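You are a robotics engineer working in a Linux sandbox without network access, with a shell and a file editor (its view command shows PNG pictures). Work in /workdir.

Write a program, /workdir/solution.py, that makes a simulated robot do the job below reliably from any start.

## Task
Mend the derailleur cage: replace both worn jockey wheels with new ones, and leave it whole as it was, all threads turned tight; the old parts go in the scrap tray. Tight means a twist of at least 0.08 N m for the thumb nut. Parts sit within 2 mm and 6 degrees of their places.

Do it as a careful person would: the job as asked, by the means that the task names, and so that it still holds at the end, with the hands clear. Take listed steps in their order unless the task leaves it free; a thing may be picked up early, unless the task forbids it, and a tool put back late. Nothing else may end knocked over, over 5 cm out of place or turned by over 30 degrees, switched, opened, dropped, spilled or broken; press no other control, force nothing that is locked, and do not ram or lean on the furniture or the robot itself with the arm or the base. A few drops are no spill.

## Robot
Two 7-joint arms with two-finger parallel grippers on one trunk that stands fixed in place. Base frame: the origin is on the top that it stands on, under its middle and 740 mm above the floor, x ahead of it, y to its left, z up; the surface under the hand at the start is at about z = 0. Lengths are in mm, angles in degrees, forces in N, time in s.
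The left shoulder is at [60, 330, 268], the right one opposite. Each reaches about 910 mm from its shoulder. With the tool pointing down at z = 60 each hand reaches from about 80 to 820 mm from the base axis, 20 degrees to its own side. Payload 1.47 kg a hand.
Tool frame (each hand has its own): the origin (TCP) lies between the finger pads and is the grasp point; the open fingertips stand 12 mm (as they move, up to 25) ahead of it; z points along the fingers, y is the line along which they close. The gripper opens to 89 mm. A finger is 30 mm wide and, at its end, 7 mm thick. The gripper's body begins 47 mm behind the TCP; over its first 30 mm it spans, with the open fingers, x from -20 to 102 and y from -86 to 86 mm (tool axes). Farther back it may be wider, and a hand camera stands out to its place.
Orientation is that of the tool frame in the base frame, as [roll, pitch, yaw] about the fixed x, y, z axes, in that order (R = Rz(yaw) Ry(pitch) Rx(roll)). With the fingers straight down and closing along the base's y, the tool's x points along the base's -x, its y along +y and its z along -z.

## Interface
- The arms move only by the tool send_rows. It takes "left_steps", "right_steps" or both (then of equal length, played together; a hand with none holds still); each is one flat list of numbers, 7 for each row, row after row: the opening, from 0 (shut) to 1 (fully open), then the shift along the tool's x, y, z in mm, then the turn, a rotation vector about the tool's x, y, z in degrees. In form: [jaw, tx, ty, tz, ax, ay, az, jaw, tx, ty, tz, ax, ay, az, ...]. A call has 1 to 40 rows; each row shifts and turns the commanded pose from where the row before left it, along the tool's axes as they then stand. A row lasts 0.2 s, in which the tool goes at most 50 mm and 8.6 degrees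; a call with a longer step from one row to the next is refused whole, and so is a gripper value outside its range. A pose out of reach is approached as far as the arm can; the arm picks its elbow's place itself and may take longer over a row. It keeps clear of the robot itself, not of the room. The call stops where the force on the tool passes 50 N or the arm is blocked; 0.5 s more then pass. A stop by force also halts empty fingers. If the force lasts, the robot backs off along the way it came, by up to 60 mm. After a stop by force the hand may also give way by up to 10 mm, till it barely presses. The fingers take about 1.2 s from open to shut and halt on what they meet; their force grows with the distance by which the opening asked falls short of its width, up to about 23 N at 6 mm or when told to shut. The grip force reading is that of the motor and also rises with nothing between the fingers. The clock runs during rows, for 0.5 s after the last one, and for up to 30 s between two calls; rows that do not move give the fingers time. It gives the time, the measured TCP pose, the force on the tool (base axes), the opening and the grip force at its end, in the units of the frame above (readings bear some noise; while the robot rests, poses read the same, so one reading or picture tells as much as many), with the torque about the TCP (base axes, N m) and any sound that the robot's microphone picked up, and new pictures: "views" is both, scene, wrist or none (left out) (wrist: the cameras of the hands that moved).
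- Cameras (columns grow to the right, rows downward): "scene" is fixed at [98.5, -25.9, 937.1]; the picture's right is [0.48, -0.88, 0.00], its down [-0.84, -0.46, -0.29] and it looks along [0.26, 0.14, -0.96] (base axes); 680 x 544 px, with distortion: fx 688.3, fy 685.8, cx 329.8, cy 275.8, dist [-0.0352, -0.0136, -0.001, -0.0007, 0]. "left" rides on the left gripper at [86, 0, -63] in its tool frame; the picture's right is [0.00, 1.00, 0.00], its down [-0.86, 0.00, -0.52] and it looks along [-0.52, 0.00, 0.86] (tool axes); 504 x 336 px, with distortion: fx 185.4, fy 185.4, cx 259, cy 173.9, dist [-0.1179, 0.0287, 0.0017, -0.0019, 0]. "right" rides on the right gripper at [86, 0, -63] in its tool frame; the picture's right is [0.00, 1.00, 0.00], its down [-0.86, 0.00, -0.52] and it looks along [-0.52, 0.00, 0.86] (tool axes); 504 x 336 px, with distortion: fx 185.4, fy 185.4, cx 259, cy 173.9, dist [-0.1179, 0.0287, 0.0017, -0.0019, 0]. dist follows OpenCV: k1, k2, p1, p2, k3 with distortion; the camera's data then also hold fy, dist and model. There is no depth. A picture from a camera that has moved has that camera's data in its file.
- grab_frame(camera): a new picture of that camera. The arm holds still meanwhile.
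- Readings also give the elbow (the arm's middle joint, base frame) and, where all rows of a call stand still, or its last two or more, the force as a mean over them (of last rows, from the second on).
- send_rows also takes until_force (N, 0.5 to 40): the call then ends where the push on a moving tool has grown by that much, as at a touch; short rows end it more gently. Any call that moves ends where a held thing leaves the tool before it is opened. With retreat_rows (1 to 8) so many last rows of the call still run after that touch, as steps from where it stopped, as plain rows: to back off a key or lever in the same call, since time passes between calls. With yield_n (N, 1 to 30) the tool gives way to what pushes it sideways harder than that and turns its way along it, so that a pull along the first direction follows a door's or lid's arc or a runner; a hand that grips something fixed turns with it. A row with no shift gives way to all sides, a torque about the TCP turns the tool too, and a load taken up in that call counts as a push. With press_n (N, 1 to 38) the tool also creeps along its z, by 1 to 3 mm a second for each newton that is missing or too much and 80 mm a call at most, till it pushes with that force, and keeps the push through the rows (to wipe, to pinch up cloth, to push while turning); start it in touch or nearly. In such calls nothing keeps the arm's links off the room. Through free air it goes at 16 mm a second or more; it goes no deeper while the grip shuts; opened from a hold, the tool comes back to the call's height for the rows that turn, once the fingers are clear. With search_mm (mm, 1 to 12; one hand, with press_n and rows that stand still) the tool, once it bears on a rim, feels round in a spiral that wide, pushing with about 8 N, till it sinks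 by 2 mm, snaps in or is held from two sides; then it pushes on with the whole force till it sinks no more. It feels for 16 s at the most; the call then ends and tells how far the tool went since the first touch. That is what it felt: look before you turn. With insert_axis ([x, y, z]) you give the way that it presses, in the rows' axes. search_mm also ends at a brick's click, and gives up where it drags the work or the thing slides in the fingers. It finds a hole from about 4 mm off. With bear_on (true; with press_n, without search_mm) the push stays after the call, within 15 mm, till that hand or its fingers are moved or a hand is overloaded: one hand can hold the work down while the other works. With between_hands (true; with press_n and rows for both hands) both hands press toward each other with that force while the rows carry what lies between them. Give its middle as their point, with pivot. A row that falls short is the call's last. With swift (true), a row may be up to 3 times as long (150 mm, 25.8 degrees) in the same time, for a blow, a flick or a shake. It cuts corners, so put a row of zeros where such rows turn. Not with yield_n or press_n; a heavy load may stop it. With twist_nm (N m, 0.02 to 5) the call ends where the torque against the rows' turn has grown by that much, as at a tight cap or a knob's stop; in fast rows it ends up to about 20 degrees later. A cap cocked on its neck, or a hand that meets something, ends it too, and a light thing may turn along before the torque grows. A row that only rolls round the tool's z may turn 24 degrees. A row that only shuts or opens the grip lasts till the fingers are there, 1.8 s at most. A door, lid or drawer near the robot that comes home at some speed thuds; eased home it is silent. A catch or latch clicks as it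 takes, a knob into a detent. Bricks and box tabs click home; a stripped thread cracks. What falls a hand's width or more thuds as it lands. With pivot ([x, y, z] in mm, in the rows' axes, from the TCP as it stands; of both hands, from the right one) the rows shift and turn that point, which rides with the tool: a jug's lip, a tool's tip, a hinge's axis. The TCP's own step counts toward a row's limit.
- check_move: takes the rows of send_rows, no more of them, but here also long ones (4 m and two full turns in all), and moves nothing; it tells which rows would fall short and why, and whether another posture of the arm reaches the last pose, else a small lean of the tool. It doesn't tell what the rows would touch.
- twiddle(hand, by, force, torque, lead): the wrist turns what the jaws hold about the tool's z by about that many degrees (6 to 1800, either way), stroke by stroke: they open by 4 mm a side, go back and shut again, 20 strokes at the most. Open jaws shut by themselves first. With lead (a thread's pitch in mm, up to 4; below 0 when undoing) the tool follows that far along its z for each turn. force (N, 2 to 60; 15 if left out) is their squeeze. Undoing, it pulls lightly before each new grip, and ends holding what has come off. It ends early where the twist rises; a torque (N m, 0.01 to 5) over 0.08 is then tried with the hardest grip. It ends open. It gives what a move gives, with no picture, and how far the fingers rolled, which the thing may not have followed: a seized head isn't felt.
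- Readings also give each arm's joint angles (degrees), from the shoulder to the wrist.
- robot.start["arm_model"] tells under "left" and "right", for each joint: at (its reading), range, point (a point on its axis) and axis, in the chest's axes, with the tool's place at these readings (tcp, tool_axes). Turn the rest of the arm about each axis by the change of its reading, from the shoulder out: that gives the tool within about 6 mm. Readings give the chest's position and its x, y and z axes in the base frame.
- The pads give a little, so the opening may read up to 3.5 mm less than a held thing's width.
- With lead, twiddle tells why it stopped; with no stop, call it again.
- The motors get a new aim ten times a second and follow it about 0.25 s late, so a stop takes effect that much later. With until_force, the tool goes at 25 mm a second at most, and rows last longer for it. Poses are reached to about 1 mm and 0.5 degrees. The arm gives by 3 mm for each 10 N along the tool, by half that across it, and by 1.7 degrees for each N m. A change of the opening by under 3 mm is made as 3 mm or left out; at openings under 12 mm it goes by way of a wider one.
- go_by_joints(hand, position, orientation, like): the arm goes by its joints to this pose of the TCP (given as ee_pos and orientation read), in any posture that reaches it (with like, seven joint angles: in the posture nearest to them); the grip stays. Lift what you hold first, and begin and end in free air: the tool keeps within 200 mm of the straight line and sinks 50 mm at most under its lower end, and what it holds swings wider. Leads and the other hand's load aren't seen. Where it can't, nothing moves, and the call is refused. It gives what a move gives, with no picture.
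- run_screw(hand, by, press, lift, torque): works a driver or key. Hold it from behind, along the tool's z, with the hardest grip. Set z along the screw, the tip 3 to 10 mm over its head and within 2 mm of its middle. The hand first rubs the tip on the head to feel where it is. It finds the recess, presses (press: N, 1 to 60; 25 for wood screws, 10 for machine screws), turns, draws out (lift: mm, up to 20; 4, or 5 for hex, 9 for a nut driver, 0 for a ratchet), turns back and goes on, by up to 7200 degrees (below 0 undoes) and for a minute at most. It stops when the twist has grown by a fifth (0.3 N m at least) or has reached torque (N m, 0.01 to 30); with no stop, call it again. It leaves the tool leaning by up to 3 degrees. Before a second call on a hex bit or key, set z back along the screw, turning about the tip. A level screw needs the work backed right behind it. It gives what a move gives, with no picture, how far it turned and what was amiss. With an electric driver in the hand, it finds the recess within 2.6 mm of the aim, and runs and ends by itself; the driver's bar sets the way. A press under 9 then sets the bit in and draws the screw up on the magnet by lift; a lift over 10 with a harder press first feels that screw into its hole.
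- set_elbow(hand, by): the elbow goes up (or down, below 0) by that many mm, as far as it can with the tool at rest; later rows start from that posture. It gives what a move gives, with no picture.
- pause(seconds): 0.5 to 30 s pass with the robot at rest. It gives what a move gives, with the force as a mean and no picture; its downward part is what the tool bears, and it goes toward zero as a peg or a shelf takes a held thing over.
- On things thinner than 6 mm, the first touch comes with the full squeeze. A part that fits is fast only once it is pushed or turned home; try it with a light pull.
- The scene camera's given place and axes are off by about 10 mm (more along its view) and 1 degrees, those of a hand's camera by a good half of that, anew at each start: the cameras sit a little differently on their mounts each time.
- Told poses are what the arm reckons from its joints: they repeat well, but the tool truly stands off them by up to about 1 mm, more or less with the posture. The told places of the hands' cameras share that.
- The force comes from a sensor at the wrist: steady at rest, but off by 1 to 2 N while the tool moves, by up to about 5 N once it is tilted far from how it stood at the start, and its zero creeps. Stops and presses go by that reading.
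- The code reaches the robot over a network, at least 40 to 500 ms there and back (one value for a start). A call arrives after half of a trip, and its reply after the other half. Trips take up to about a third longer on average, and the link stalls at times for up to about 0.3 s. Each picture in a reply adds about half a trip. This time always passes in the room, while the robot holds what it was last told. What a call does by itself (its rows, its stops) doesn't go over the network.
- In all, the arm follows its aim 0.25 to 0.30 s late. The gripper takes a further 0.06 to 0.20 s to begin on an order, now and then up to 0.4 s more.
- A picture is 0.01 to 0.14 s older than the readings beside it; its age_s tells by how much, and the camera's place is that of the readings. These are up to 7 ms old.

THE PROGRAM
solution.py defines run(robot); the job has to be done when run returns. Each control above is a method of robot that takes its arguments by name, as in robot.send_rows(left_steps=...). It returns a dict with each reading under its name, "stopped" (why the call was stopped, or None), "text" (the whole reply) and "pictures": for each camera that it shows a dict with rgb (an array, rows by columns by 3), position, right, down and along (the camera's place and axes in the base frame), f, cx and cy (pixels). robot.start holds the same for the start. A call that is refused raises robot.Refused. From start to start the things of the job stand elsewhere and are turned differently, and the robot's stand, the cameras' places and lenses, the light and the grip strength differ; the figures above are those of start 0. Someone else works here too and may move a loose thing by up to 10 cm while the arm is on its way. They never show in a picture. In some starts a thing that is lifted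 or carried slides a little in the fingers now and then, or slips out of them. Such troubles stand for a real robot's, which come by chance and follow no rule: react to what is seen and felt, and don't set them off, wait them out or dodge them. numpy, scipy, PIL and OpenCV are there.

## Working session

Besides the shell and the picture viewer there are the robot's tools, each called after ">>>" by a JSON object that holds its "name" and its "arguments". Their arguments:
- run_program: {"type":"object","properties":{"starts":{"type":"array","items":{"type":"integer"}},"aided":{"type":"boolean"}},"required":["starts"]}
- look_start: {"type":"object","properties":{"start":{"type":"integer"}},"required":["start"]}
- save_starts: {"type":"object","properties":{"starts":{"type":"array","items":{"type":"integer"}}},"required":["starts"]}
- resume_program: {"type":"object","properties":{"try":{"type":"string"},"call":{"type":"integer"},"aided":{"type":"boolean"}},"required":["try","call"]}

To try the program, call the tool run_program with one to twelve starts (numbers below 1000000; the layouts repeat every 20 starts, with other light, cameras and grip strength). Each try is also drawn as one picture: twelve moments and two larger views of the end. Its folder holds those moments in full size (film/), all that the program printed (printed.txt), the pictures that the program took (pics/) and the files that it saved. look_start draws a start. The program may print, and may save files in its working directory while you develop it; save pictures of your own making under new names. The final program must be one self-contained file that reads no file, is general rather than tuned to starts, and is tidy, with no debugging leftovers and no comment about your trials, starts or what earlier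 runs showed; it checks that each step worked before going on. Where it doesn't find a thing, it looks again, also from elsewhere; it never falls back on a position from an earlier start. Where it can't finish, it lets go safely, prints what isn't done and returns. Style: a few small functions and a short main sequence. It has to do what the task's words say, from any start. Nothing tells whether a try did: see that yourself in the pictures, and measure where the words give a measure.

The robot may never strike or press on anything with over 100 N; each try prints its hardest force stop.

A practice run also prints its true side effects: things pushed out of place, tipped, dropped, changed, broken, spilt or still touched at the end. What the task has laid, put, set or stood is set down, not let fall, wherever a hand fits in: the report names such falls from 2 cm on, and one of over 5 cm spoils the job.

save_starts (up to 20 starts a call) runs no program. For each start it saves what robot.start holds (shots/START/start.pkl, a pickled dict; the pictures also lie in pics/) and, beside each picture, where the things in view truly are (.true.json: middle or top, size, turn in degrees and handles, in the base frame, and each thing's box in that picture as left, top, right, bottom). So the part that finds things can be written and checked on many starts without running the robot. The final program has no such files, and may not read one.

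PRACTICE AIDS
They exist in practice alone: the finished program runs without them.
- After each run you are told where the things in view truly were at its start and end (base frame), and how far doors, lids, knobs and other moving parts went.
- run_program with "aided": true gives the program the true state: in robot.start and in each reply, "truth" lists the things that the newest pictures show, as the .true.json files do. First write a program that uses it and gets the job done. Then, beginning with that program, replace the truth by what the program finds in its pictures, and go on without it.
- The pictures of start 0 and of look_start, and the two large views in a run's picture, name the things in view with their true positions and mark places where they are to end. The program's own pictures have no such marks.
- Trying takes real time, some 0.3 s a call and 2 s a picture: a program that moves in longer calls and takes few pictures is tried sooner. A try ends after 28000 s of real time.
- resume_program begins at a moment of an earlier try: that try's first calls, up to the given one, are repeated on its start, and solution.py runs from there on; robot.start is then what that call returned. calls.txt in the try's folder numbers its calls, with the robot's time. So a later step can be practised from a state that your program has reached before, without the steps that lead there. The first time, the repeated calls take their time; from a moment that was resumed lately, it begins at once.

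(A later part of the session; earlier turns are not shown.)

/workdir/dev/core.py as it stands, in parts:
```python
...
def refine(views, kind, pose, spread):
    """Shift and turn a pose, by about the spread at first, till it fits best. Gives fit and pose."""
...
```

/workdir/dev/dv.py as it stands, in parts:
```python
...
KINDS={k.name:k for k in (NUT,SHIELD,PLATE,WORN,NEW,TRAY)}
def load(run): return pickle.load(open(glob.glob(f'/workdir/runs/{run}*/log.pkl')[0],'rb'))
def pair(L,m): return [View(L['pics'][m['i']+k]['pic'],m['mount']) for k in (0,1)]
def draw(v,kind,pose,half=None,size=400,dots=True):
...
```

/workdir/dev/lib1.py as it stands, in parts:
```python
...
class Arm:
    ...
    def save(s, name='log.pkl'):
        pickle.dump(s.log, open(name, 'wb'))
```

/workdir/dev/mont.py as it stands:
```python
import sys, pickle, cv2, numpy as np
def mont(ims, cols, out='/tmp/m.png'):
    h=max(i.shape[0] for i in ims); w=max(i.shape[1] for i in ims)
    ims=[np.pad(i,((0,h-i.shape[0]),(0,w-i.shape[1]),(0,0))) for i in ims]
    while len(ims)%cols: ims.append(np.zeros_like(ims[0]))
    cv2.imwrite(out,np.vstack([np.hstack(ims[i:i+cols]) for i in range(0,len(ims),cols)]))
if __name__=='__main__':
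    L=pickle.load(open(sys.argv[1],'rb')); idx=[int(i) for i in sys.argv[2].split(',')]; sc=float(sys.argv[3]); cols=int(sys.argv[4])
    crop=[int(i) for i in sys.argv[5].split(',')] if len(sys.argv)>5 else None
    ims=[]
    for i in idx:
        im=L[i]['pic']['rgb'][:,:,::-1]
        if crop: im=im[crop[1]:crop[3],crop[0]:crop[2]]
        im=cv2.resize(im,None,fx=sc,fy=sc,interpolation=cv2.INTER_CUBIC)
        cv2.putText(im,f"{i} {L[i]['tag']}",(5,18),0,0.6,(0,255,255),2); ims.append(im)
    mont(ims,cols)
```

View /workdir/runs/016_start108/film.png

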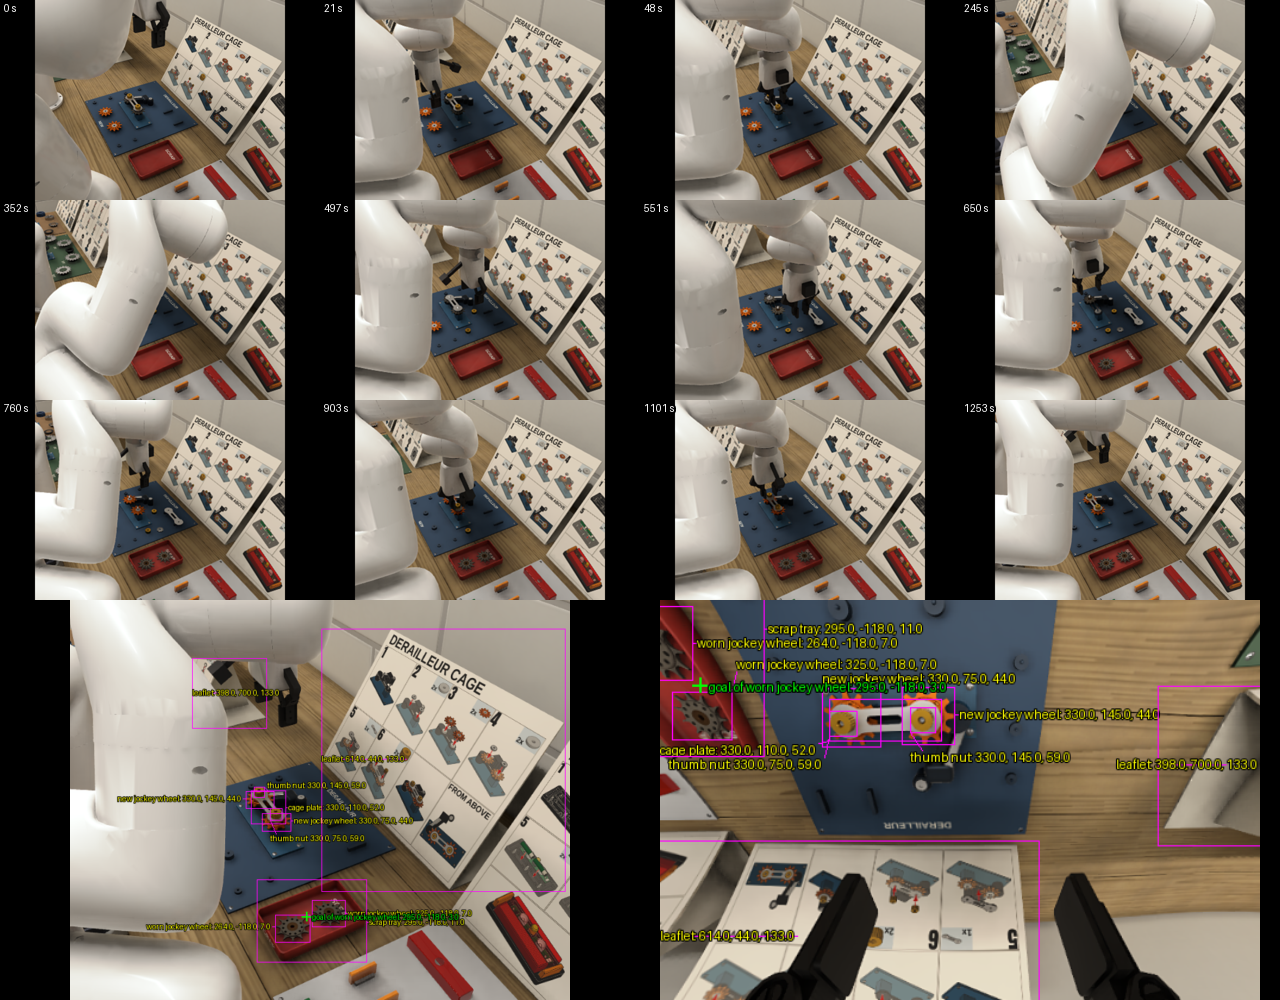

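```bash
cd /workdir; cp solution.py dev/fallback_v1.py; ls; ls runs/016_start108 runs/016_start108/film; ls runs/016_start108/pics | head; du -sh runs; df -h . | tail -1; cat dev/dv.py dev/ed.py dev/last.py dev/sumr.py; python - <<'E'
import json
t=json.load(open('shots/0/pics/000_scene.true.json')) if __import__('os').path.exists('shots/0/pics/000_scene.true.json') else None
print(str(t)[:1500])
E
```

```text
dev
pics
runs
shots
solution.py
src
start0
runs/016_start108:
calls.txt
film
film.png
pics
printed.txt
solution.py

runs/016_start108/film:
00_0s.png
01_21s.png
02_48s.png
03_245s.png
04_352s.png
05_497s.png
06_551s.png
07_650s.png
08_760s.png
09_903s.png
10_1101s.png
11_1253s.png
000_left.json
000_left.png
000_right.json
000_right.png
000_scene.json
000_scene.png
003_right.json
003_right.png
007_right.json
007_right.png
1.9G	runs
/dev/vda        252G  3.3G   78G   5% /
import sys, pickle, time, glob; sys.path[:0]=['/workdir/dev']
from core import *
from mont import mont
np.set_printoptions(precision=2, suppress=True, linewidth=180)
KINDS={k.name:k for k in (NUT,SHIELD,PLATE,WORN,NEW,TRAY)}
def load(run): return pickle.load(open(glob.glob(f'/workdir/runs/{run}*/log.pkl')[0],'rb'))
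def pair(L,m): return [View(L['pics'][m['i']+k]['pic'],m['mount']) for k in (0,1)]
def draw(v,kind,pose,half=None,size=400,dots=True):
    half=half or kind.radius+6; res=2*half/size
    t=(np.arange(size)-size/2)*res; g=flat(pose)+(t[:,None]+1j*t); z=pose[2]+kind.height/2
    im=sample(v.rgb,v.project(xyz(g,z))); im=(255*(np.clip(im,0,255)/255)**.7).astype('u1')[...,::-1].copy()
    P=pose[:3]+xyz(kind.points,kind.height/2)@axes(pose).T; P=v.eye+(P-v.eye)*((z-v.eye[2])/(P[:,2]-v.eye[2]))[:,None]
    if dots:
        for p in P-pose[:3]: cv2.circle(im,(int(p[1]/res+size/2),int(p[0]/res+size/2)),1,(0,255,0),-1)
    return im
def sub(path, *pairs):
    path='/workdir/src/'+path; s=open(path).read()
    for a,b in zip(pairs[::2],pairs[1::2]):
        assert s.count(a)==1,(s.count(a),a)
        s=s.replace(a,b)
    open(path,'w').write(s)
from dv import *
ims=[]
for run in sys.argv[1:]:
    run,*k=run.split(':'); L=load(run); m=[m for m in L['meas'] if m['reach']<20 and m['kind']!='scrap tray'][int(k[0]) if k else -1]
    v=pair(L,m)[1]; p=np.r_[m['true']['centre'],0,0,0] if m['pose'] is None else m['pose']
    im=draw(v,KINDS[m['kind']],p,half=75,size=440,dots=m['pose'] is not None); cv2.putText(im,run,(5,18),0,.6,(0,255,255),2); ims.append(im)
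mont(ims,3)
import sys, glob, re, pickle, numpy as np
np.set_printoptions(precision=1, suppress=True, linewidth=200)
for d in sorted(glob.glob(f'/workdir/runs/{sys.argv[1]}*')):
    T=open(d+'/moves.txt').read(); L=pickle.load(open(d+'/log.pkl','rb'))
    E=np.array([m['pose'][:3]-m['true']['centre'] for m in L['meas'] if m['pose'] is not None and m['true']] or [[0,0,0]])
    S=re.findall(r'first touch: \[([-\d.]+), ([-\d.]+), ([-\d.]+)\]',T)
    print(d[-11:],re.search(r'mount (\[.*?\])',T).group(1),re.search(r'yaw (\S+) tray',T).group(1),'off',re.findall(r'offset \[array\((.*?)\)',T),'err',np.median(E,0),'max',abs(E-np.median(E,0)).max(0),'n',len(E),'reach',T.count('out of reach'),'search',[round(float(np.hypot(float(a),float(b))),1) for a,b,c in S])
{'time_s': 0.0, 'things': [{'name': 'new jockey wheel', 'centre': [238.0, 155.0, 15.0], 'size': [48.0, 49.0, 6.0], 'yaw': -90.0, 'tilt': 0, 'foot_top_z': [12.0, 18.0], 'box': [229, 303, 266, 338]}, {'name': 'new jockey wheel', 'centre': [238.0, 70.0, 15.0], 'size': [48.0, 49.0, 6.0], 'yaw': -90.0, 'tilt': 0, 'foot_top_z': [12.0, 18.0], 'box': [283, 331, 320, 368]}, {'name': 'cage plate', 'centre': [330.0, 110.0, 52.0], 'size': [100.0, 30.0, 3.0], 'yaw': -90.0, 'tilt': 0, 'foot_top_z': [51.0, 54.0], 'box': [275, 249, 342, 295]}, {'name': 'thumb nut', 'centre': [330.0, 145.0, 59.0], 'size': [18.0, 18.0, 10.0], 'yaw': -90.0, 'tilt': 0, 'foot_top_z': [54.0, 64.0], 'box': [279, 251, 293, 266]}, {'name': 'thumb nut', 'centre': [330.0, 75.0, 59.0], 'size': [18.0, 18.0, 10.0], 'yaw': -90.0, 'tilt': 0, 'foot_top_z': [54.0, 64.0], 'box': [325, 275, 339, 290]}, {'name': 'worn jockey wheel', 'centre': [330.0, 145.0, 44.0], 'size': [48.0, 49.0, 6.0], 'yaw': -90.0, 'tilt': 0, 'foot_top_z': [41.0, 47.0], 'box': [268, 245, 304, 279]}, {'name':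 'worn jockey wheel', 'centre': [330.0, 75.0, 44.0], 'size': [48.0, 49.0, 6.0], 'yaw': -90.0, 'tilt': 0, 'foot_top_z': [41.0, 47.0], 'box': [313, 267, 349, 304]}, {'name': 'scrap tray', 'top': [295.0, -118.0, 3.0], 'size': [80.0, 130.0], 'yaw': -90.0}, {'name': 'leaflet', 'centre': [621.0, 37.0, 133.0], 'size': [420.0, 193.0, 265.0], 'yaw': -93.0, 'tilt': 0, 'foot_top_z': [0.0, 265.0], 'box': [294, -9, 646, 264]}, {'name': 'scrap tray', 'centre': [295.0
```

```bash
cd /workdir; python - <<'E'
from PIL import Image
im=Image.open('runs/016_start108/film/11_1253s.png'); print(im.size)
w,h=im.size
im.crop((int(w*.48),0,w,int(h*.75))).resize((int(w*.52*3.2),int(h*.75*3.2)),Image.LANCZOS).save('/tmp/l.png')
E
cat runs/015_start18/printed.txt | head -30; grep -n "BRING\|pick\|LOST\|measure\|WIDE" runs/015_start18/moves.txt | cut -c1-230 | head -40
```

```text
(640, 400)
255   pick bearing shield False hang 18.3 w 31.1
334   measure cage plate guess [368.4  93.2   5.7] -> 0.83 [368.7  93.1   1.5   0.   -0.   88.2] true ([367.0, 92.0, 9.0], -92.0, 13)
336   pick cage plate False hang 20.8 w 28.9
342   measure cage plate guess [368.7  93.1   1.5] -> 0.86 [368.4  92.9   1.6  -0.    0.   88. ] true ([367.0, 92.0, 9.0], -92.0, 13)
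344   pick cage plate False hang 20.8 w 28.5
349   measure cage plate guess [368.4  92.9   1.6] -> 0.86 [368.9  92.8   1.8   0.    0.   87.7] true ([367.0, 92.0, 9.0], -92.0, 13)
351   pick cage plate False hang 20.8 w 28.9
356   measure cage plate guess [368.9  92.8   1.8] -> 0.87 [368.5  93.    2.8   0.    0.   87.8] true ([367.0, 92.0, 9.0], -92.0, 13)
358   pick cage plate False hang 20.8 w 28.9
363   measure cage plate guess [368.5  93.    2.8] -> 0.87 [368.8  93.2   2.2   0.    0.   87.7] true ([367.0, 92.0, 9.0], -92.0, 13)
365   pick cage plate False hang 20.8 w 28.5
371   measure cage plate guess [368.8  93.2   2.2] -> 0.86 [369.   93.3   1.1   0.   -0.   88.1] true ([367.0, 92.0, 9.0], -92.0, 13)
373   pick cage plate False hang 20.8 w 28.9
378   measure cage plate guess [369.   93.3   1.1] -> 0.87 [368.5  92.9   1.8  -0.   -0.   87.6] true ([367.0, 92.0, 9.0], -92.0, 13)
380   pick cage plate False hang 20.8 w 29.2
Stopped: a cage plate could not be put in place. Not done: close the cage, tighten the nuts
clock 1012 cpu 72 calls 381
13:BRING thumb nut lay_aside
18:  measure thumb nut guess [330.7  75.9  59. ] -> 0.86 [330.3  75.8  58.3  -0.    0.    3.4] true ([330.0, 75.0, 59.0], -90.0, 0)
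25:  pick thumb nut True hang 26.7 w 18.1
37:  measure thumb nut guess [395.7  81.    9. ] -> 0.99 [394.8  81.3   7.5   0.    0.    0.7] true ([394.0, 81.0, 9.0], -160.0, 0)
38:BRING thumb nut lay_aside
41:  measure thumb nut guess [330.6 145.9  59. ] -> 0.85 [330.1 146.3  58.3  -0.    0.   -0.4] true ([330.0, 145.0, 59.0], -90.0, 0)
48:  pick thumb nut True hang 26.6 w 17.8
60:  measure thumb nut guess [330.9   0.9   9. ] -> 1.05 [331.3  -0.1   7.1  -0.   -0.    1.1] true ([331.0, 0.0, 9.0], -121.0, 0)
61:BRING cage plate lay_aside
66:  measure cage plate guess [330.7 110.9  52.5] -> 0.95 [330.2 110.5  51.5  -0.    0.   89.4] true ([330.0, 110.0, 52.0], -90.0, 0)
71:  pick cage plate True hang 22.1 w 20.0
81:  measure cage plate guess [440.9  21.1  13.5] -> 0.82 [441.7  21.5  12.   -0.    0.   89.6] true ([441.0, 21.0, 14.0], -90.0, 0)
82:BRING bearing shield lay_aside
85:  measure bearing shield guess [330.7  75.9  49. ] -> 0.82 [330.8  76.4  47.5  -0.   -0.    4.2] true ([330.0, 75.0, 49.0], -90.0, 0)
91:  pick bearing shield True hang 25.0 w 21.8
92:  LOST injected at [  0. -35.  97.] w 0.0
96:  measure bearing shield guess [330.8  75.9  47.5] -> 0.84 [330.5  76.1  47.4   0.    0.    5.8] true ([330.0, 75.0, 49.0], -91.0, 0)
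102:  pick bearing shield True hang 25.9 w 21.8
112:  measure bearing shield guess [370.9 -14.    6. ] -> 0.93 [371.3 -14.5   5.3  -0.   -0.    0.3] true ([371.0, -15.0, 6.0], -92.0, 0)
113:BRING bearing shield lay_aside
116:  measure bearing shield guess [330.6 145.9  49. ] -> 0.79 [330.4 146.3  48.8   0.    0.   -3.7] true ([330.0, 145.0, 49.0], -90.0, 0)
122:  pick bearing shield True hang 25.0 w 21.8
134:  measure bearing shield guess [275.5 195.8   6. ] -> 0.96 [275.7 195.6   5.3   0.   -0.    2.1] true ([275.0, 195.0, 6.0], -113.0, 0)
135:BRING worn wheel lay_in_tray
138:  measure worn wheel guess [330.7  75.9  44. ] -> 0.81 [330.6  75.8  42.6   0.    0.   24.4] true ([330.0, 75.0, 44.0], -90.0, 0)
141:  measure scrap tray guess [ 296.5 -116.9   11. ] -> 0.96 [ 295.3 -116.9   10.6   -0.     0.    -0.2] true ([295.0, -118.0, 11.0], -90.0, 0)
146:  pick worn wheel True hang 19.6 w 48.8
147:  LOST injected at [  1. -35.  97.] w 0.0
151:  measure worn wheel guess [331.3  76.2  42.6] -> 0.07 [343.5  74.1  48.9  -0.   -0.   27.4] true ([330.0, 75.0, 44.0], -90.0, 0)
154:  measure worn wheel guess [331.3  76.2  42.6] -> 0.83 [331.1  75.9  43.8   0.    0.   24.5] true ([330.0, 75.0, 44.0], -90.0, 0)
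157:  measure scrap tray guess [ 295.3 -116.9   10.6] -> 0.94 [ 295.2 -116.7   10.2    0.     0.    -0.4] true ([295.0, -118.0, 11.0], -90.0, 0)
162:  pick worn wheel True hang 18.1 w 48.8
174:  measure worn wheel guess [ 265.2 -116.5    6. ] -> 0.91 [ 265.1 -115.8    5.7   -0.     0.    15.8] true ([265.0, -117.0, 7.0], 0.0, 0)
177:  measure scrap tray guess [ 295.2 -116.7   10.2] -> 0.95 [ 295.2 -116.1   10.1   -0.     0.    -0.5] true ([295.0, -117.0, 11.0], -90.0, 0)
178:BRING worn wheel lay_in_tray
183:  measure worn wheel guess [330.6 145.9  44. ] -> 0.85 [330.4 146.   43.5   0.    0.   24.1] true ([330.0, 145.0, 44.0], -90.0, 0)
186:  measure scrap tray guess [ 295.2 -116.1   10.1] -> 0.97 [ 295.1 -116.4   10.7   -0.    -0.    -0.5] true ([295.0, -117.0, 11.0], -90.0, 0)
191:  pick worn wheel True hang 19.1 w 48.8
201:  measure worn wheel guess [ 325.1 -116.7    6. ] -> 0.84 [ 325.  -116.9    5.8   -0.     0.    15. ] true ([325.0, -118.0, 7.0], -1.0, 0)
204:  measure scrap tray guess [ 295.1 -116.4   10.7] -> 0.97 [ 294.9 -116.6   10.5   -0.    -0.    -0.4] true ([295.0, -117.0, 11.0], -90.0, 0)
```

View /tmp/l.png

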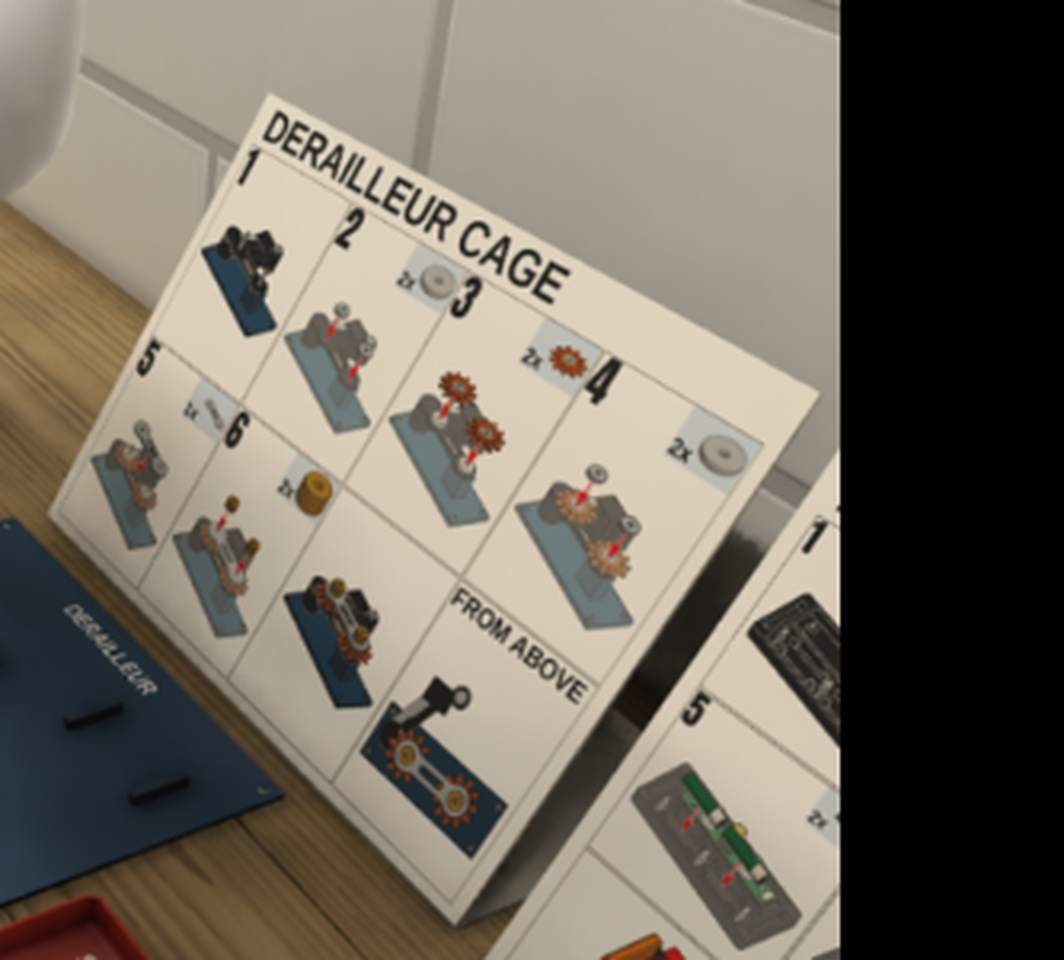

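```bash
cd /workdir/dev; cat > t9.py <<'E'
from dv import *
for d in sorted(glob.glob('/workdir/runs/015*'))+sorted(glob.glob('/workdir/runs/014*')):
    L=pickle.load(open(d+'/log.pkl','rb'))
    for k,m in enumerate(L['meas']):
        if m['reach']>=20 or not m['true']: continue
        t=m['true']; p=m['pose']
        if p is None:
            if np.linalg.norm(m['guess'][:3]-t['centre'])<16: print(d[-11:],k,m['kind'],'MISS %.2f'%m['fit'],m['guess'][:3].round(),t['centre'],t['tilt'])
        elif abs(np.hypot(*p[3:5])-t['tilt'])>6 or np.linalg.norm(p[:3]-t['centre'])>3.5: print(d[-11:],k,m['kind'],'%.2f'%m['fit'],p.round(1),t['centre'],t['tilt'])
E
python t9.py | cut -c1-170; grep -c "LOST" ../runs/015*/moves.txt; cat t7.py | head -30
```

```text
015_start17 17 scrap tray MISS 0.66 [ 294. -119.   11.] [295.0, -118.0, 11.0] 0
015_start17 18 scrap tray MISS 0.64 [ 294. -119.   11.] [295.0, -118.0, 11.0] 0
015_start17 25 worn wheel 0.81 [323.9  23.5  14.5   0.    0.    3.4] [325.0, 24.0, 15.0] 9
015_start18 13 worn wheel MISS 0.07 [331.  76.  43.] [330.0, 75.0, 44.0] 0
015_start18 36 cage plate 0.83 [368.7  93.1   1.5   0.   -0.   88.2] [367.0, 92.0, 9.0] 13
015_start18 37 cage plate 0.86 [368.4  92.9   1.6  -0.    0.   88. ] [367.0, 92.0, 9.0] 13
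015_start18 38 cage plate 0.86 [368.9  92.8   1.8   0.    0.   87.7] [367.0, 92.0, 9.0] 13
015_start18 39 cage plate 0.87 [368.5  93.    2.8   0.    0.   87.8] [367.0, 92.0, 9.0] 13
015_start18 40 cage plate 0.87 [368.8  93.2   2.2   0.    0.   87.7] [367.0, 92.0, 9.0] 13
015_start18 41 cage plate 0.86 [369.   93.3   1.1   0.   -0.   88.1] [367.0, 92.0, 9.0] 13
015_start18 42 cage plate 0.87 [368.5  92.9   1.8  -0.   -0.   87.6] [367.0, 92.0, 9.0] 13
015_start21 4 thumb nut MISS 0.62 [392.  12.  13.] [395.0, 12.0, 13.0] 90
015_start21 5 thumb nut MISS 0.63 [392.  12.  13.] [395.0, 12.0, 13.0] 90
015_start22 10 bearing shield 0.79 [330.3 126.4  50.4  -0.3  13.6  -1.4] [330.0, 125.0, 49.0] 0
015_start22 11 bearing shield 0.78 [330.3 126.5  50.   -0.6  12.5   0.2] [330.0, 125.0, 49.0] 0
015_start22 13 bearing shield 0.78 [330.2 196.5  50.3  -1.2  13.5   0.2] [330.0, 195.0, 49.0] 0
015_start23 53 cage plate 1.00 [348.    2.   11.8   0.    0.   87.5] [348.0, 2.0, 13.0] 9
015_start23 57 cage plate 1.01 [320.6  39.9   7.    0.    0.   95.2] [321.0, 40.0, 9.0] 10
015_start23 58 cage plate 0.99 [320.7  39.7   7.1   0.   -0.   95.4] [321.0, 40.0, 9.0] 10
015_start23 59 cage plate 0.99 [320.6  39.7   6.8  -0.   -0.   95.3] [321.0, 40.0, 9.0] 10
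015_start23 60 cage plate 0.98 [320.9  39.7   6.5  -0.    0.   95.2] [321.0, 40.0, 9.0] 10
015_start23 61 cage plate 0.99 [320.7  39.8   6.9  -0.    0.   95.3] [321.0, 40.0, 9.0] 10
015_start23 62 cage plate 0.99 [320.6  39.7   6.9   0.   -0.   95.4] [321.0, 40.0, 9.0] 10
015_start23 63 cage plate 0.98 [320.8  39.8   6.6   0.   -0.   95.3] [321.0, 40.0, 9.0] 10
../runs/015_start17/moves.txt:2
../runs/015_start18/moves.txt:4
../runs/015_start19/moves.txt:5
../runs/015_start21/moves.txt:1
../runs/015_start22/moves.txt:4
../runs/015_start23/moves.txt:8
from dv import *
import re
for d in sorted(glob.glob(f'/workdir/runs/{sys.argv[1]}*')):
    L=load(d[14:]); D=[]
    for m in L['meas']:
        k=KINDS[m['kind']]
        if m['pose'] is None or k is TRAY or k is NUT and m['pose'][2]>30: continue
        V=pair(L,m); p=m['pose']*[1,1,1,0,0,1]
        a,b=[refine([v],k,p,[.8,.8,0,0,0,1])[1] for v in V]; D.append(b[0]-a[0])
    print(d[14:],re.search(r'yaw (\S+) tray',open(d+'/moves.txt').read()).group(1),'split mean %.2f sd %.2f max %.2f'%(np.mean(D),np.std(D),abs(np.array(D)).max()))Traceback (most recent call last):
  File "/workdir/dev/t9.py", line 5, in <module>
    if m['reach']>=20 or not m['true']: continue
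       ~^^^^^^^^^
KeyError: 'reach'
```

```bash
cd /workdir/dev; cat > t10.py <<'E'
from dv import *
ims=[]
for run,k in [('015_start22',10),('015_start22',13),('015_start21',4),('015_start17',17),('015_start18',13),('015_start18',36)]:
    L=load(run); m=L['meas'][k]; K=KINDS[m['kind']]; p=m['pose'] if m['pose'] is not None else np.r_[m['true']['centre'],0,0,0]
    for v in pair(L,m): ims.append(draw(v,K,p,half=K.radius+(10 if run[-2:]!='18' else 25),size=330,dots=m['pose'] is not None))
mont(ims,4)
E
python t10.py; python t7.py 015
```

```text
015_start17 -89.9 split mean -0.12 sd 0.43 max 0.86
015_start18 -89.9 split mean -0.14 sd 0.56 max 1.46
015_start19 -89.8 split mean 0.09 sd 0.31 max 0.95
015_start21 -89.9 split mean 0.70 sd 0.00 max 0.70
015_start22 -90.0 split mean 0.08 sd 0.30 max 1.03
015_start23 -89.8 split mean 0.09 sd 0.19 max 0.49
```

View /tmp/m.png

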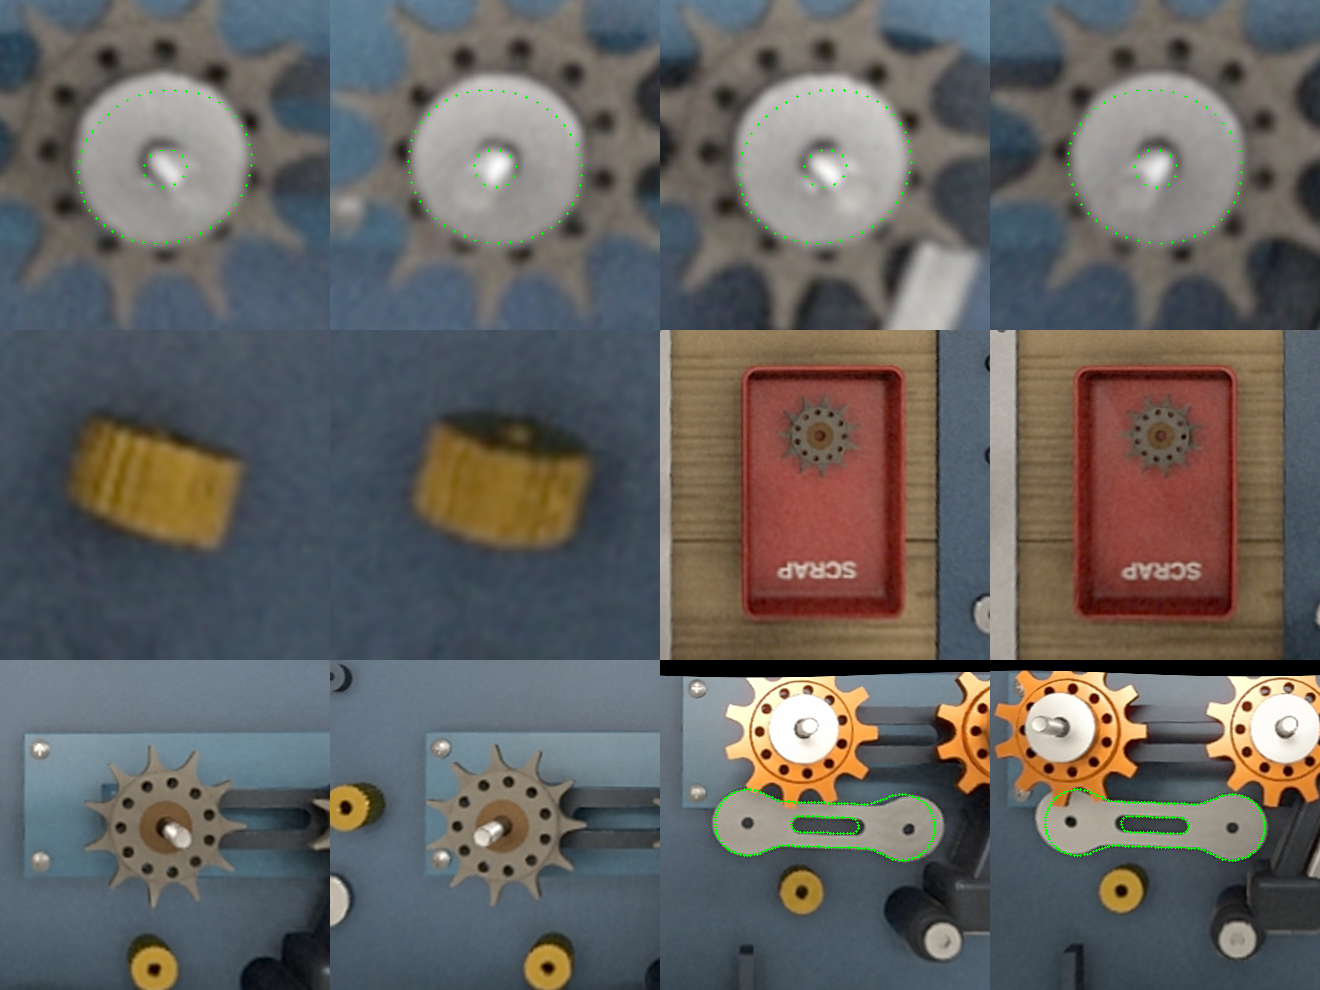

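```bash
cd /workdir/dev; cat > t11.py <<'E'
from dv import *
from collections import defaultdict
R=defaultdict(list)
for d in sorted(glob.glob('/workdir/runs/015*')):
    L=pickle.load(open(d+'/log.pkl','rb')); seen=set()
    for k,m in enumerate(L['meas']):
        t=m['true']
        if m['reach']>=20 or not t or m['pose'] is None: continue
        key=(m['kind'],tuple(t['centre']))
        if key in seen: continue
        seen.add(key)
        K=KINDS[m['kind']]; V=pair(L,m); p=m['pose']*[1,1,1,0,0,1]
        f0,p0=refine(V,K,p,[1,1,2,0,0,2]); f1,p1=refine(V,K,p,[1,1,2,12,12,2])
        R[m['kind'],t['centre'][2]>30].append((t['tilt'],f0,f1-f0,np.hypot(*p1[3:5]),p0[2]-t['centre'][2],p1[2]-t['centre'][2]))
for k,r in R.items():
    r=np.array(r); lv=r[r[:,0]<3]
    print(k,len(lv),'f0 min %.2f med %.2f gain max %.2f med %.2f tilt max %.0f'%(lv[:,1].min(),np.median(lv[:,1]),lv[:,2].max(),np.median(lv[:,2]),lv[:,3].max()), 'dz',lv[:,4].min().round(1),lv[:,4].max().round(1))
    for x in r[r[:,0]>=3]: print('     ',x)
E
python t11.py
```

```text
('thumb nut', True) 15 f0 min 0.49 med 0.61 gain max 0.03 med 0.01 tilt max 5 dz -1.2 0.5
('thumb nut', False) 11 f0 min 0.72 med 0.80 gain max 0.02 med 0.00 tilt max 15 dz -1.9 0.4
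('cage plate', True) 5 f0 min 0.69 med 0.77 gain max 0.02 med 0.01 tilt max 4 dz -0.5 0.8
('cage plate', False) 6 f0 min 0.56 med 0.86 gain max 0.02 med 0.00 tilt max 5 dz -2.0 0.5
      [13.    0.57  0.09 16.31 -7.45 -0.94]
      [19.    0.69  0.15 22.18  0.03  0.47]
      [5.   0.7  0.06 8.23 0.32 0.44]
      [ 9.    0.74  0.14  9.72 -1.19 -0.14]
      [10.    0.75  0.09 13.49 -1.94 -0.12]
('bearing shield', True) 10 f0 min 0.50 med 0.52 gain max 0.17 med 0.11 tilt max 15 dz -1.5 0.5
('bearing shield', False) 12 f0 min 0.68 med 0.80 gain max 0.03 med 0.01 tilt max 15 dz -1.2 0.6
('worn wheel', True) 10 f0 min 0.52 med 0.60 gain max 0.01 med 0.00 tilt max 2 dz -1.7 0.0
('scrap tray', False) 7 f0 min 0.69 med 0.72 gain max 0.04 med 0.00 tilt max 2 dz -1.0 0.1
('worn wheel', False) 13 f0 min 0.55 med 0.65 gain max 0.01 med 0.00 tilt max 2 dz -1.3 0.9
      [ 9.    0.55  0.08  8.48 -0.54 -0.46]
('new wheel', False) 11 f0 min 0.68 med 0.76 gain max 0.00 med 0.00 tilt max 2 dz -2.1 0.4
      [15.    0.43  0.24 14.84 -2.29 -1.1 ]
      [14.    0.45  0.22 13.99 -0.89 -0.05]
      [13.    0.59  0.18 13.12  0.46  0.27]
      [13.    0.59  0.15 12.16 -1.05 -1.29]
('new wheel', True) 8 f0 min 0.59 med 0.67 gain max 0.00 med 0.00 tilt max 1 dz -1.5 -0.2
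```

```bash
cd /workdir; grep -n -A28 "LOST" runs/015_start22/moves.txt | tail -29 | cut -c1-170; tail -22 runs/015_start22/moves.txt | cut -c1-170; cd dev; python last.py 015_start22 015_start19 015_start23
```

```text
194:  LOST injected at [-1. 36. 96.] w 0.0
195-  lay [325.2 -66.7   6. ] False
196-    204 send  [382.9 159.3 100. ] yaw 0.0 F [-0.2  0.4  0.4] w 88.5 J3 21.4 t 993.8 
197-    206 send  [383.5 232.4  99.8] yaw -0.2 F [0.  0.2 0.2] w 88.5 J3 20.6 t 995.3 
198-  measure worn wheel guess [329.5 197.6  43.7] -> 0.10 [332.4 197.4  45.1  -0.   -0.   -0.6] true ([269.0, 168.0, 7.0], 99.0, 0)
199-    208 send  [273.7 232.4 100.8] yaw -180.0 F [-0.3  0.3  0.2] w 88.5 J3 -12.0 t 1002.2 
200-    210 send  [274.  158.8 100. ] yaw -179.9 F [ 0.3 -0.1  0.3] w 88.5 J3 -13.1 t 1003.6 
201-  measure worn wheel guess [329.5 197.6  43.7] -> 0.23 [336.3 199.3  50.8  -3.7  -0.2  20.2] true ([269.0, 168.0, 7.0], 99.0, 0)
202-    212 send  [360.4 140.7 215.2] yaw 0.3 F [-0.2  0.   0.1] w 88.5 J3 8.9 t 1010.4 
203-    214 send  [361.2 252.1 215.5] yaw -0.2 F [0.4 0.5 0.9] w 88.5 J3 7.3 t 1011.9 
204-  WIDE worn wheel guess [329.5 197.6  35. ] -> 0.82 [269.7 169.9   6.9  -0.    0.   17.1] true ([269.0, 168.0, 7.0], 99.0, 0)
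205-    216 send  [324.  132.2  99.1] yaw -0.1 F [-0.1  0.2  0.4] w 88.5 J3 8.5 t 1019.7 
206-    218 send  [324.3 206.   99.9] yaw -0.2 F [ 0.5 -0.2  0.5] w 88.5 J3 7.1 t 1021.0 
207-  measure worn wheel guess [269.7 169.9   6.9] -> 0.92 [269.4 169.7   7.9  -0.   -0.   17.1] true ([269.0, 168.0, 7.0], 99.0, 0)
208-    220 send  [ 337.6 -114.7  159.1] yaw -0.2 F [-0.1  0.2  0.3] w 88.5 J3 -3.5 t 1025.0 
209-    222 send  [337.1 -21.2 160.3] yaw 0.3 F [0.  0.1 0.5] w 88.5 J3 2.6 t 1026.7 
210-  measure scrap tray guess [295.2 -66.8  11. ] -> 0.99 [295.3 -66.8  10.9   0.    0.    0.1] true ([295.0, -68.0, 11.0], -90.0, 0)
211-    224 send  [268.5 167.4 105.5] yaw -90.0 F [0.1 0.  0.3] w 57.6 J3 7.0 t 1031.8 
212-    225 send {'until_force': 5} [268.5 167.3  36.1] yaw -89.9 F [0.  0.3 0.4] w 57.6 J3 5.0 t 1035.2 
213-    226 send {'until_force': 3} [268.6 167.3  30.9] yaw -90.0 F [ 0.2 -0.3  0.6] w 57.6 J3 4.9 t 1037.1 ["stopped in row 6 (right hand): the force on the tool changed
214-  pick worn wheel False hang 19.3 w 57.6
215-    227 send  [268.4 166.9 100. ] yaw -90.0 F [0.1 0.1 0.2] w 57.6 J3 6.1 t 1038.3 
216-    228 send  [323.6 131.4  99.6] yaw 0.3 F [-0.2  0.3  0.4] w 88.5 J3 18.2 t 1041.4 
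217-    230 send  [324.1 205.  100.1] yaw 0.0 F [0.1 0.  0.7] w 88.5 J3 18.1 t 1042.7 
218-  measure worn wheel guess [269.4 169.7   7.9] -> 0.91 [269.8 169.6   7.4   0.    0.   17.1] true ([269.0, 168.0, 7.0], 99.0, 0)
219-    232 send  [ 337.5 -114.5  160.2] yaw 0.0 F [0.  0.3 0.1] w 88.5 J3 10.4 t 1047.5 
220-    234 send  [337.6 -21.6 160.1] yaw 0.0 F [-0.1  0.2  0.1] w 88.5 J3 17.2 t 1049.7 
221-  measure scrap tray guess [295.3 -66.8  10.9] -> 0.99 [295.3 -66.9  10.8  -0.   -0.    0.1] true ([295.0, -68.0, 11.0], -90.0, 0)
222-    236 send  [268.8 167.7 104.7] yaw -179.9 F [-0.1  0.3  0.1] w 57.6 J3 10.9 t 1056.2 
    292 send  [325.8 205.4  99. ] yaw -0.1 F [ 0.  -0.2  0.4] w 88.5 J3 11.0 t 1160.5 
  measure worn wheel guess [271.3 169.5   7.6] -> 0.92 [271.5 169.7   6.9   0.    0.   18.9] true ([271.0, 168.0, 7.0], 101.0, 0)
    294 send  [ 338.  -115.8  160.2] yaw 0.0 F [-0.1 -0.3  0.5] w 88.5 J3 3.1 t 1165.3 
    296 send  [338.  -22.5 159.7] yaw 0.0 F [-0.4 -0.3  0.4] w 88.5 J3 9.4 t 1167.5 
  measure scrap tray guess [295.4 -67.   10.7] -> 1.00 [295.2 -66.8  11.   -0.   -0.    0.1] true ([295.0, -68.0, 11.0], -90.0, 0)
    298 send  [269.8 167.9 104.5] yaw -142.7 F [-0.3  0.   0.2] w 57.6 J3 7.0 t 1173.2 
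    299 send {'until_force': 5} [270.3 168.8  36.6] yaw -142.5 F [-0.8 -1.   4.4] w 57.9 J3 6.6 t 1176.9 
    300 send {'until_force': 3} [270.5 168.5  36.4] yaw -142.5 F [0.5 0.2 0.7] w 57.6 J3 6.6 t 1178.2 ["stopped in row 3 (right hand): the force on the tool changed by as
  pick worn wheel False hang 19.3 w 57.6
    301 send  [269.6 168.4  98.5] yaw -142.5 F [ 0.  -0.1 -0.3] w 57.6 J3 7.6 t 1180.0 
    302 send  [325.4 131.9 100.7] yaw 0.2 F [ 0.  -0.2  0. ] w 88.5 J3 28.4 t 1184.2 
    304 send  [325.9 205.3 100.9] yaw -0.1 F [-0.2  0.2  0.1] w 88.5 J3 27.1 t 1185.5 
  measure worn wheel guess [271.5 169.7   6.9] -> 0.92 [272.5 169.1   7.6  -0.    0.   18.3] true ([272.0, 168.0, 7.0], 100.0, 0)
    306 send  [ 337.8 -114.1  162.2] yaw 0.0 F [-0.3 -0.3  0.3] w 88.5 J3 20.4 t 1190.3 
    308 send  [336.7 -21.4 160. ] yaw 0.0 F [ 0.2 -0.3  0.4] w 88.5 J3 28.1 t 1191.9 
  measure scrap tray guess [295.2 -66.8  11. ] -> 0.99 [295.2 -66.7  10.9   0.    0.    0.1] true ([295.0, -68.0, 11.0], -90.0, 0)
    310 send  [271.2 167.1 104.5] yaw -179.8 F [-0.1 -0.2  0. ] w 57.6 J3 20.3 t 1199.2 
    311 send {'until_force': 5} [271.1 166.8  34.9] yaw -179.7 F [ 0.3 -0.1  0.4] w 57.6 J3 17.9 t 1202.7 
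    312 send {'until_force': 3} [271.2 166.9  34.8] yaw -179.8 F [-0.2 -0.4  0.6] w 57.6 J3 17.9 t 1203.9 ["stopped in row 3 (right hand): the force on the tool changed b
  pick worn wheel False hang 19.3 w 57.6
    313 send  [270.6 166.  199.4] yaw -179.8 F [-0.3 -0.1 -0.3] w 57.6 J3 21.7 t 1205.7 
offset [array([0.9, 1.5, 0. ])]
```

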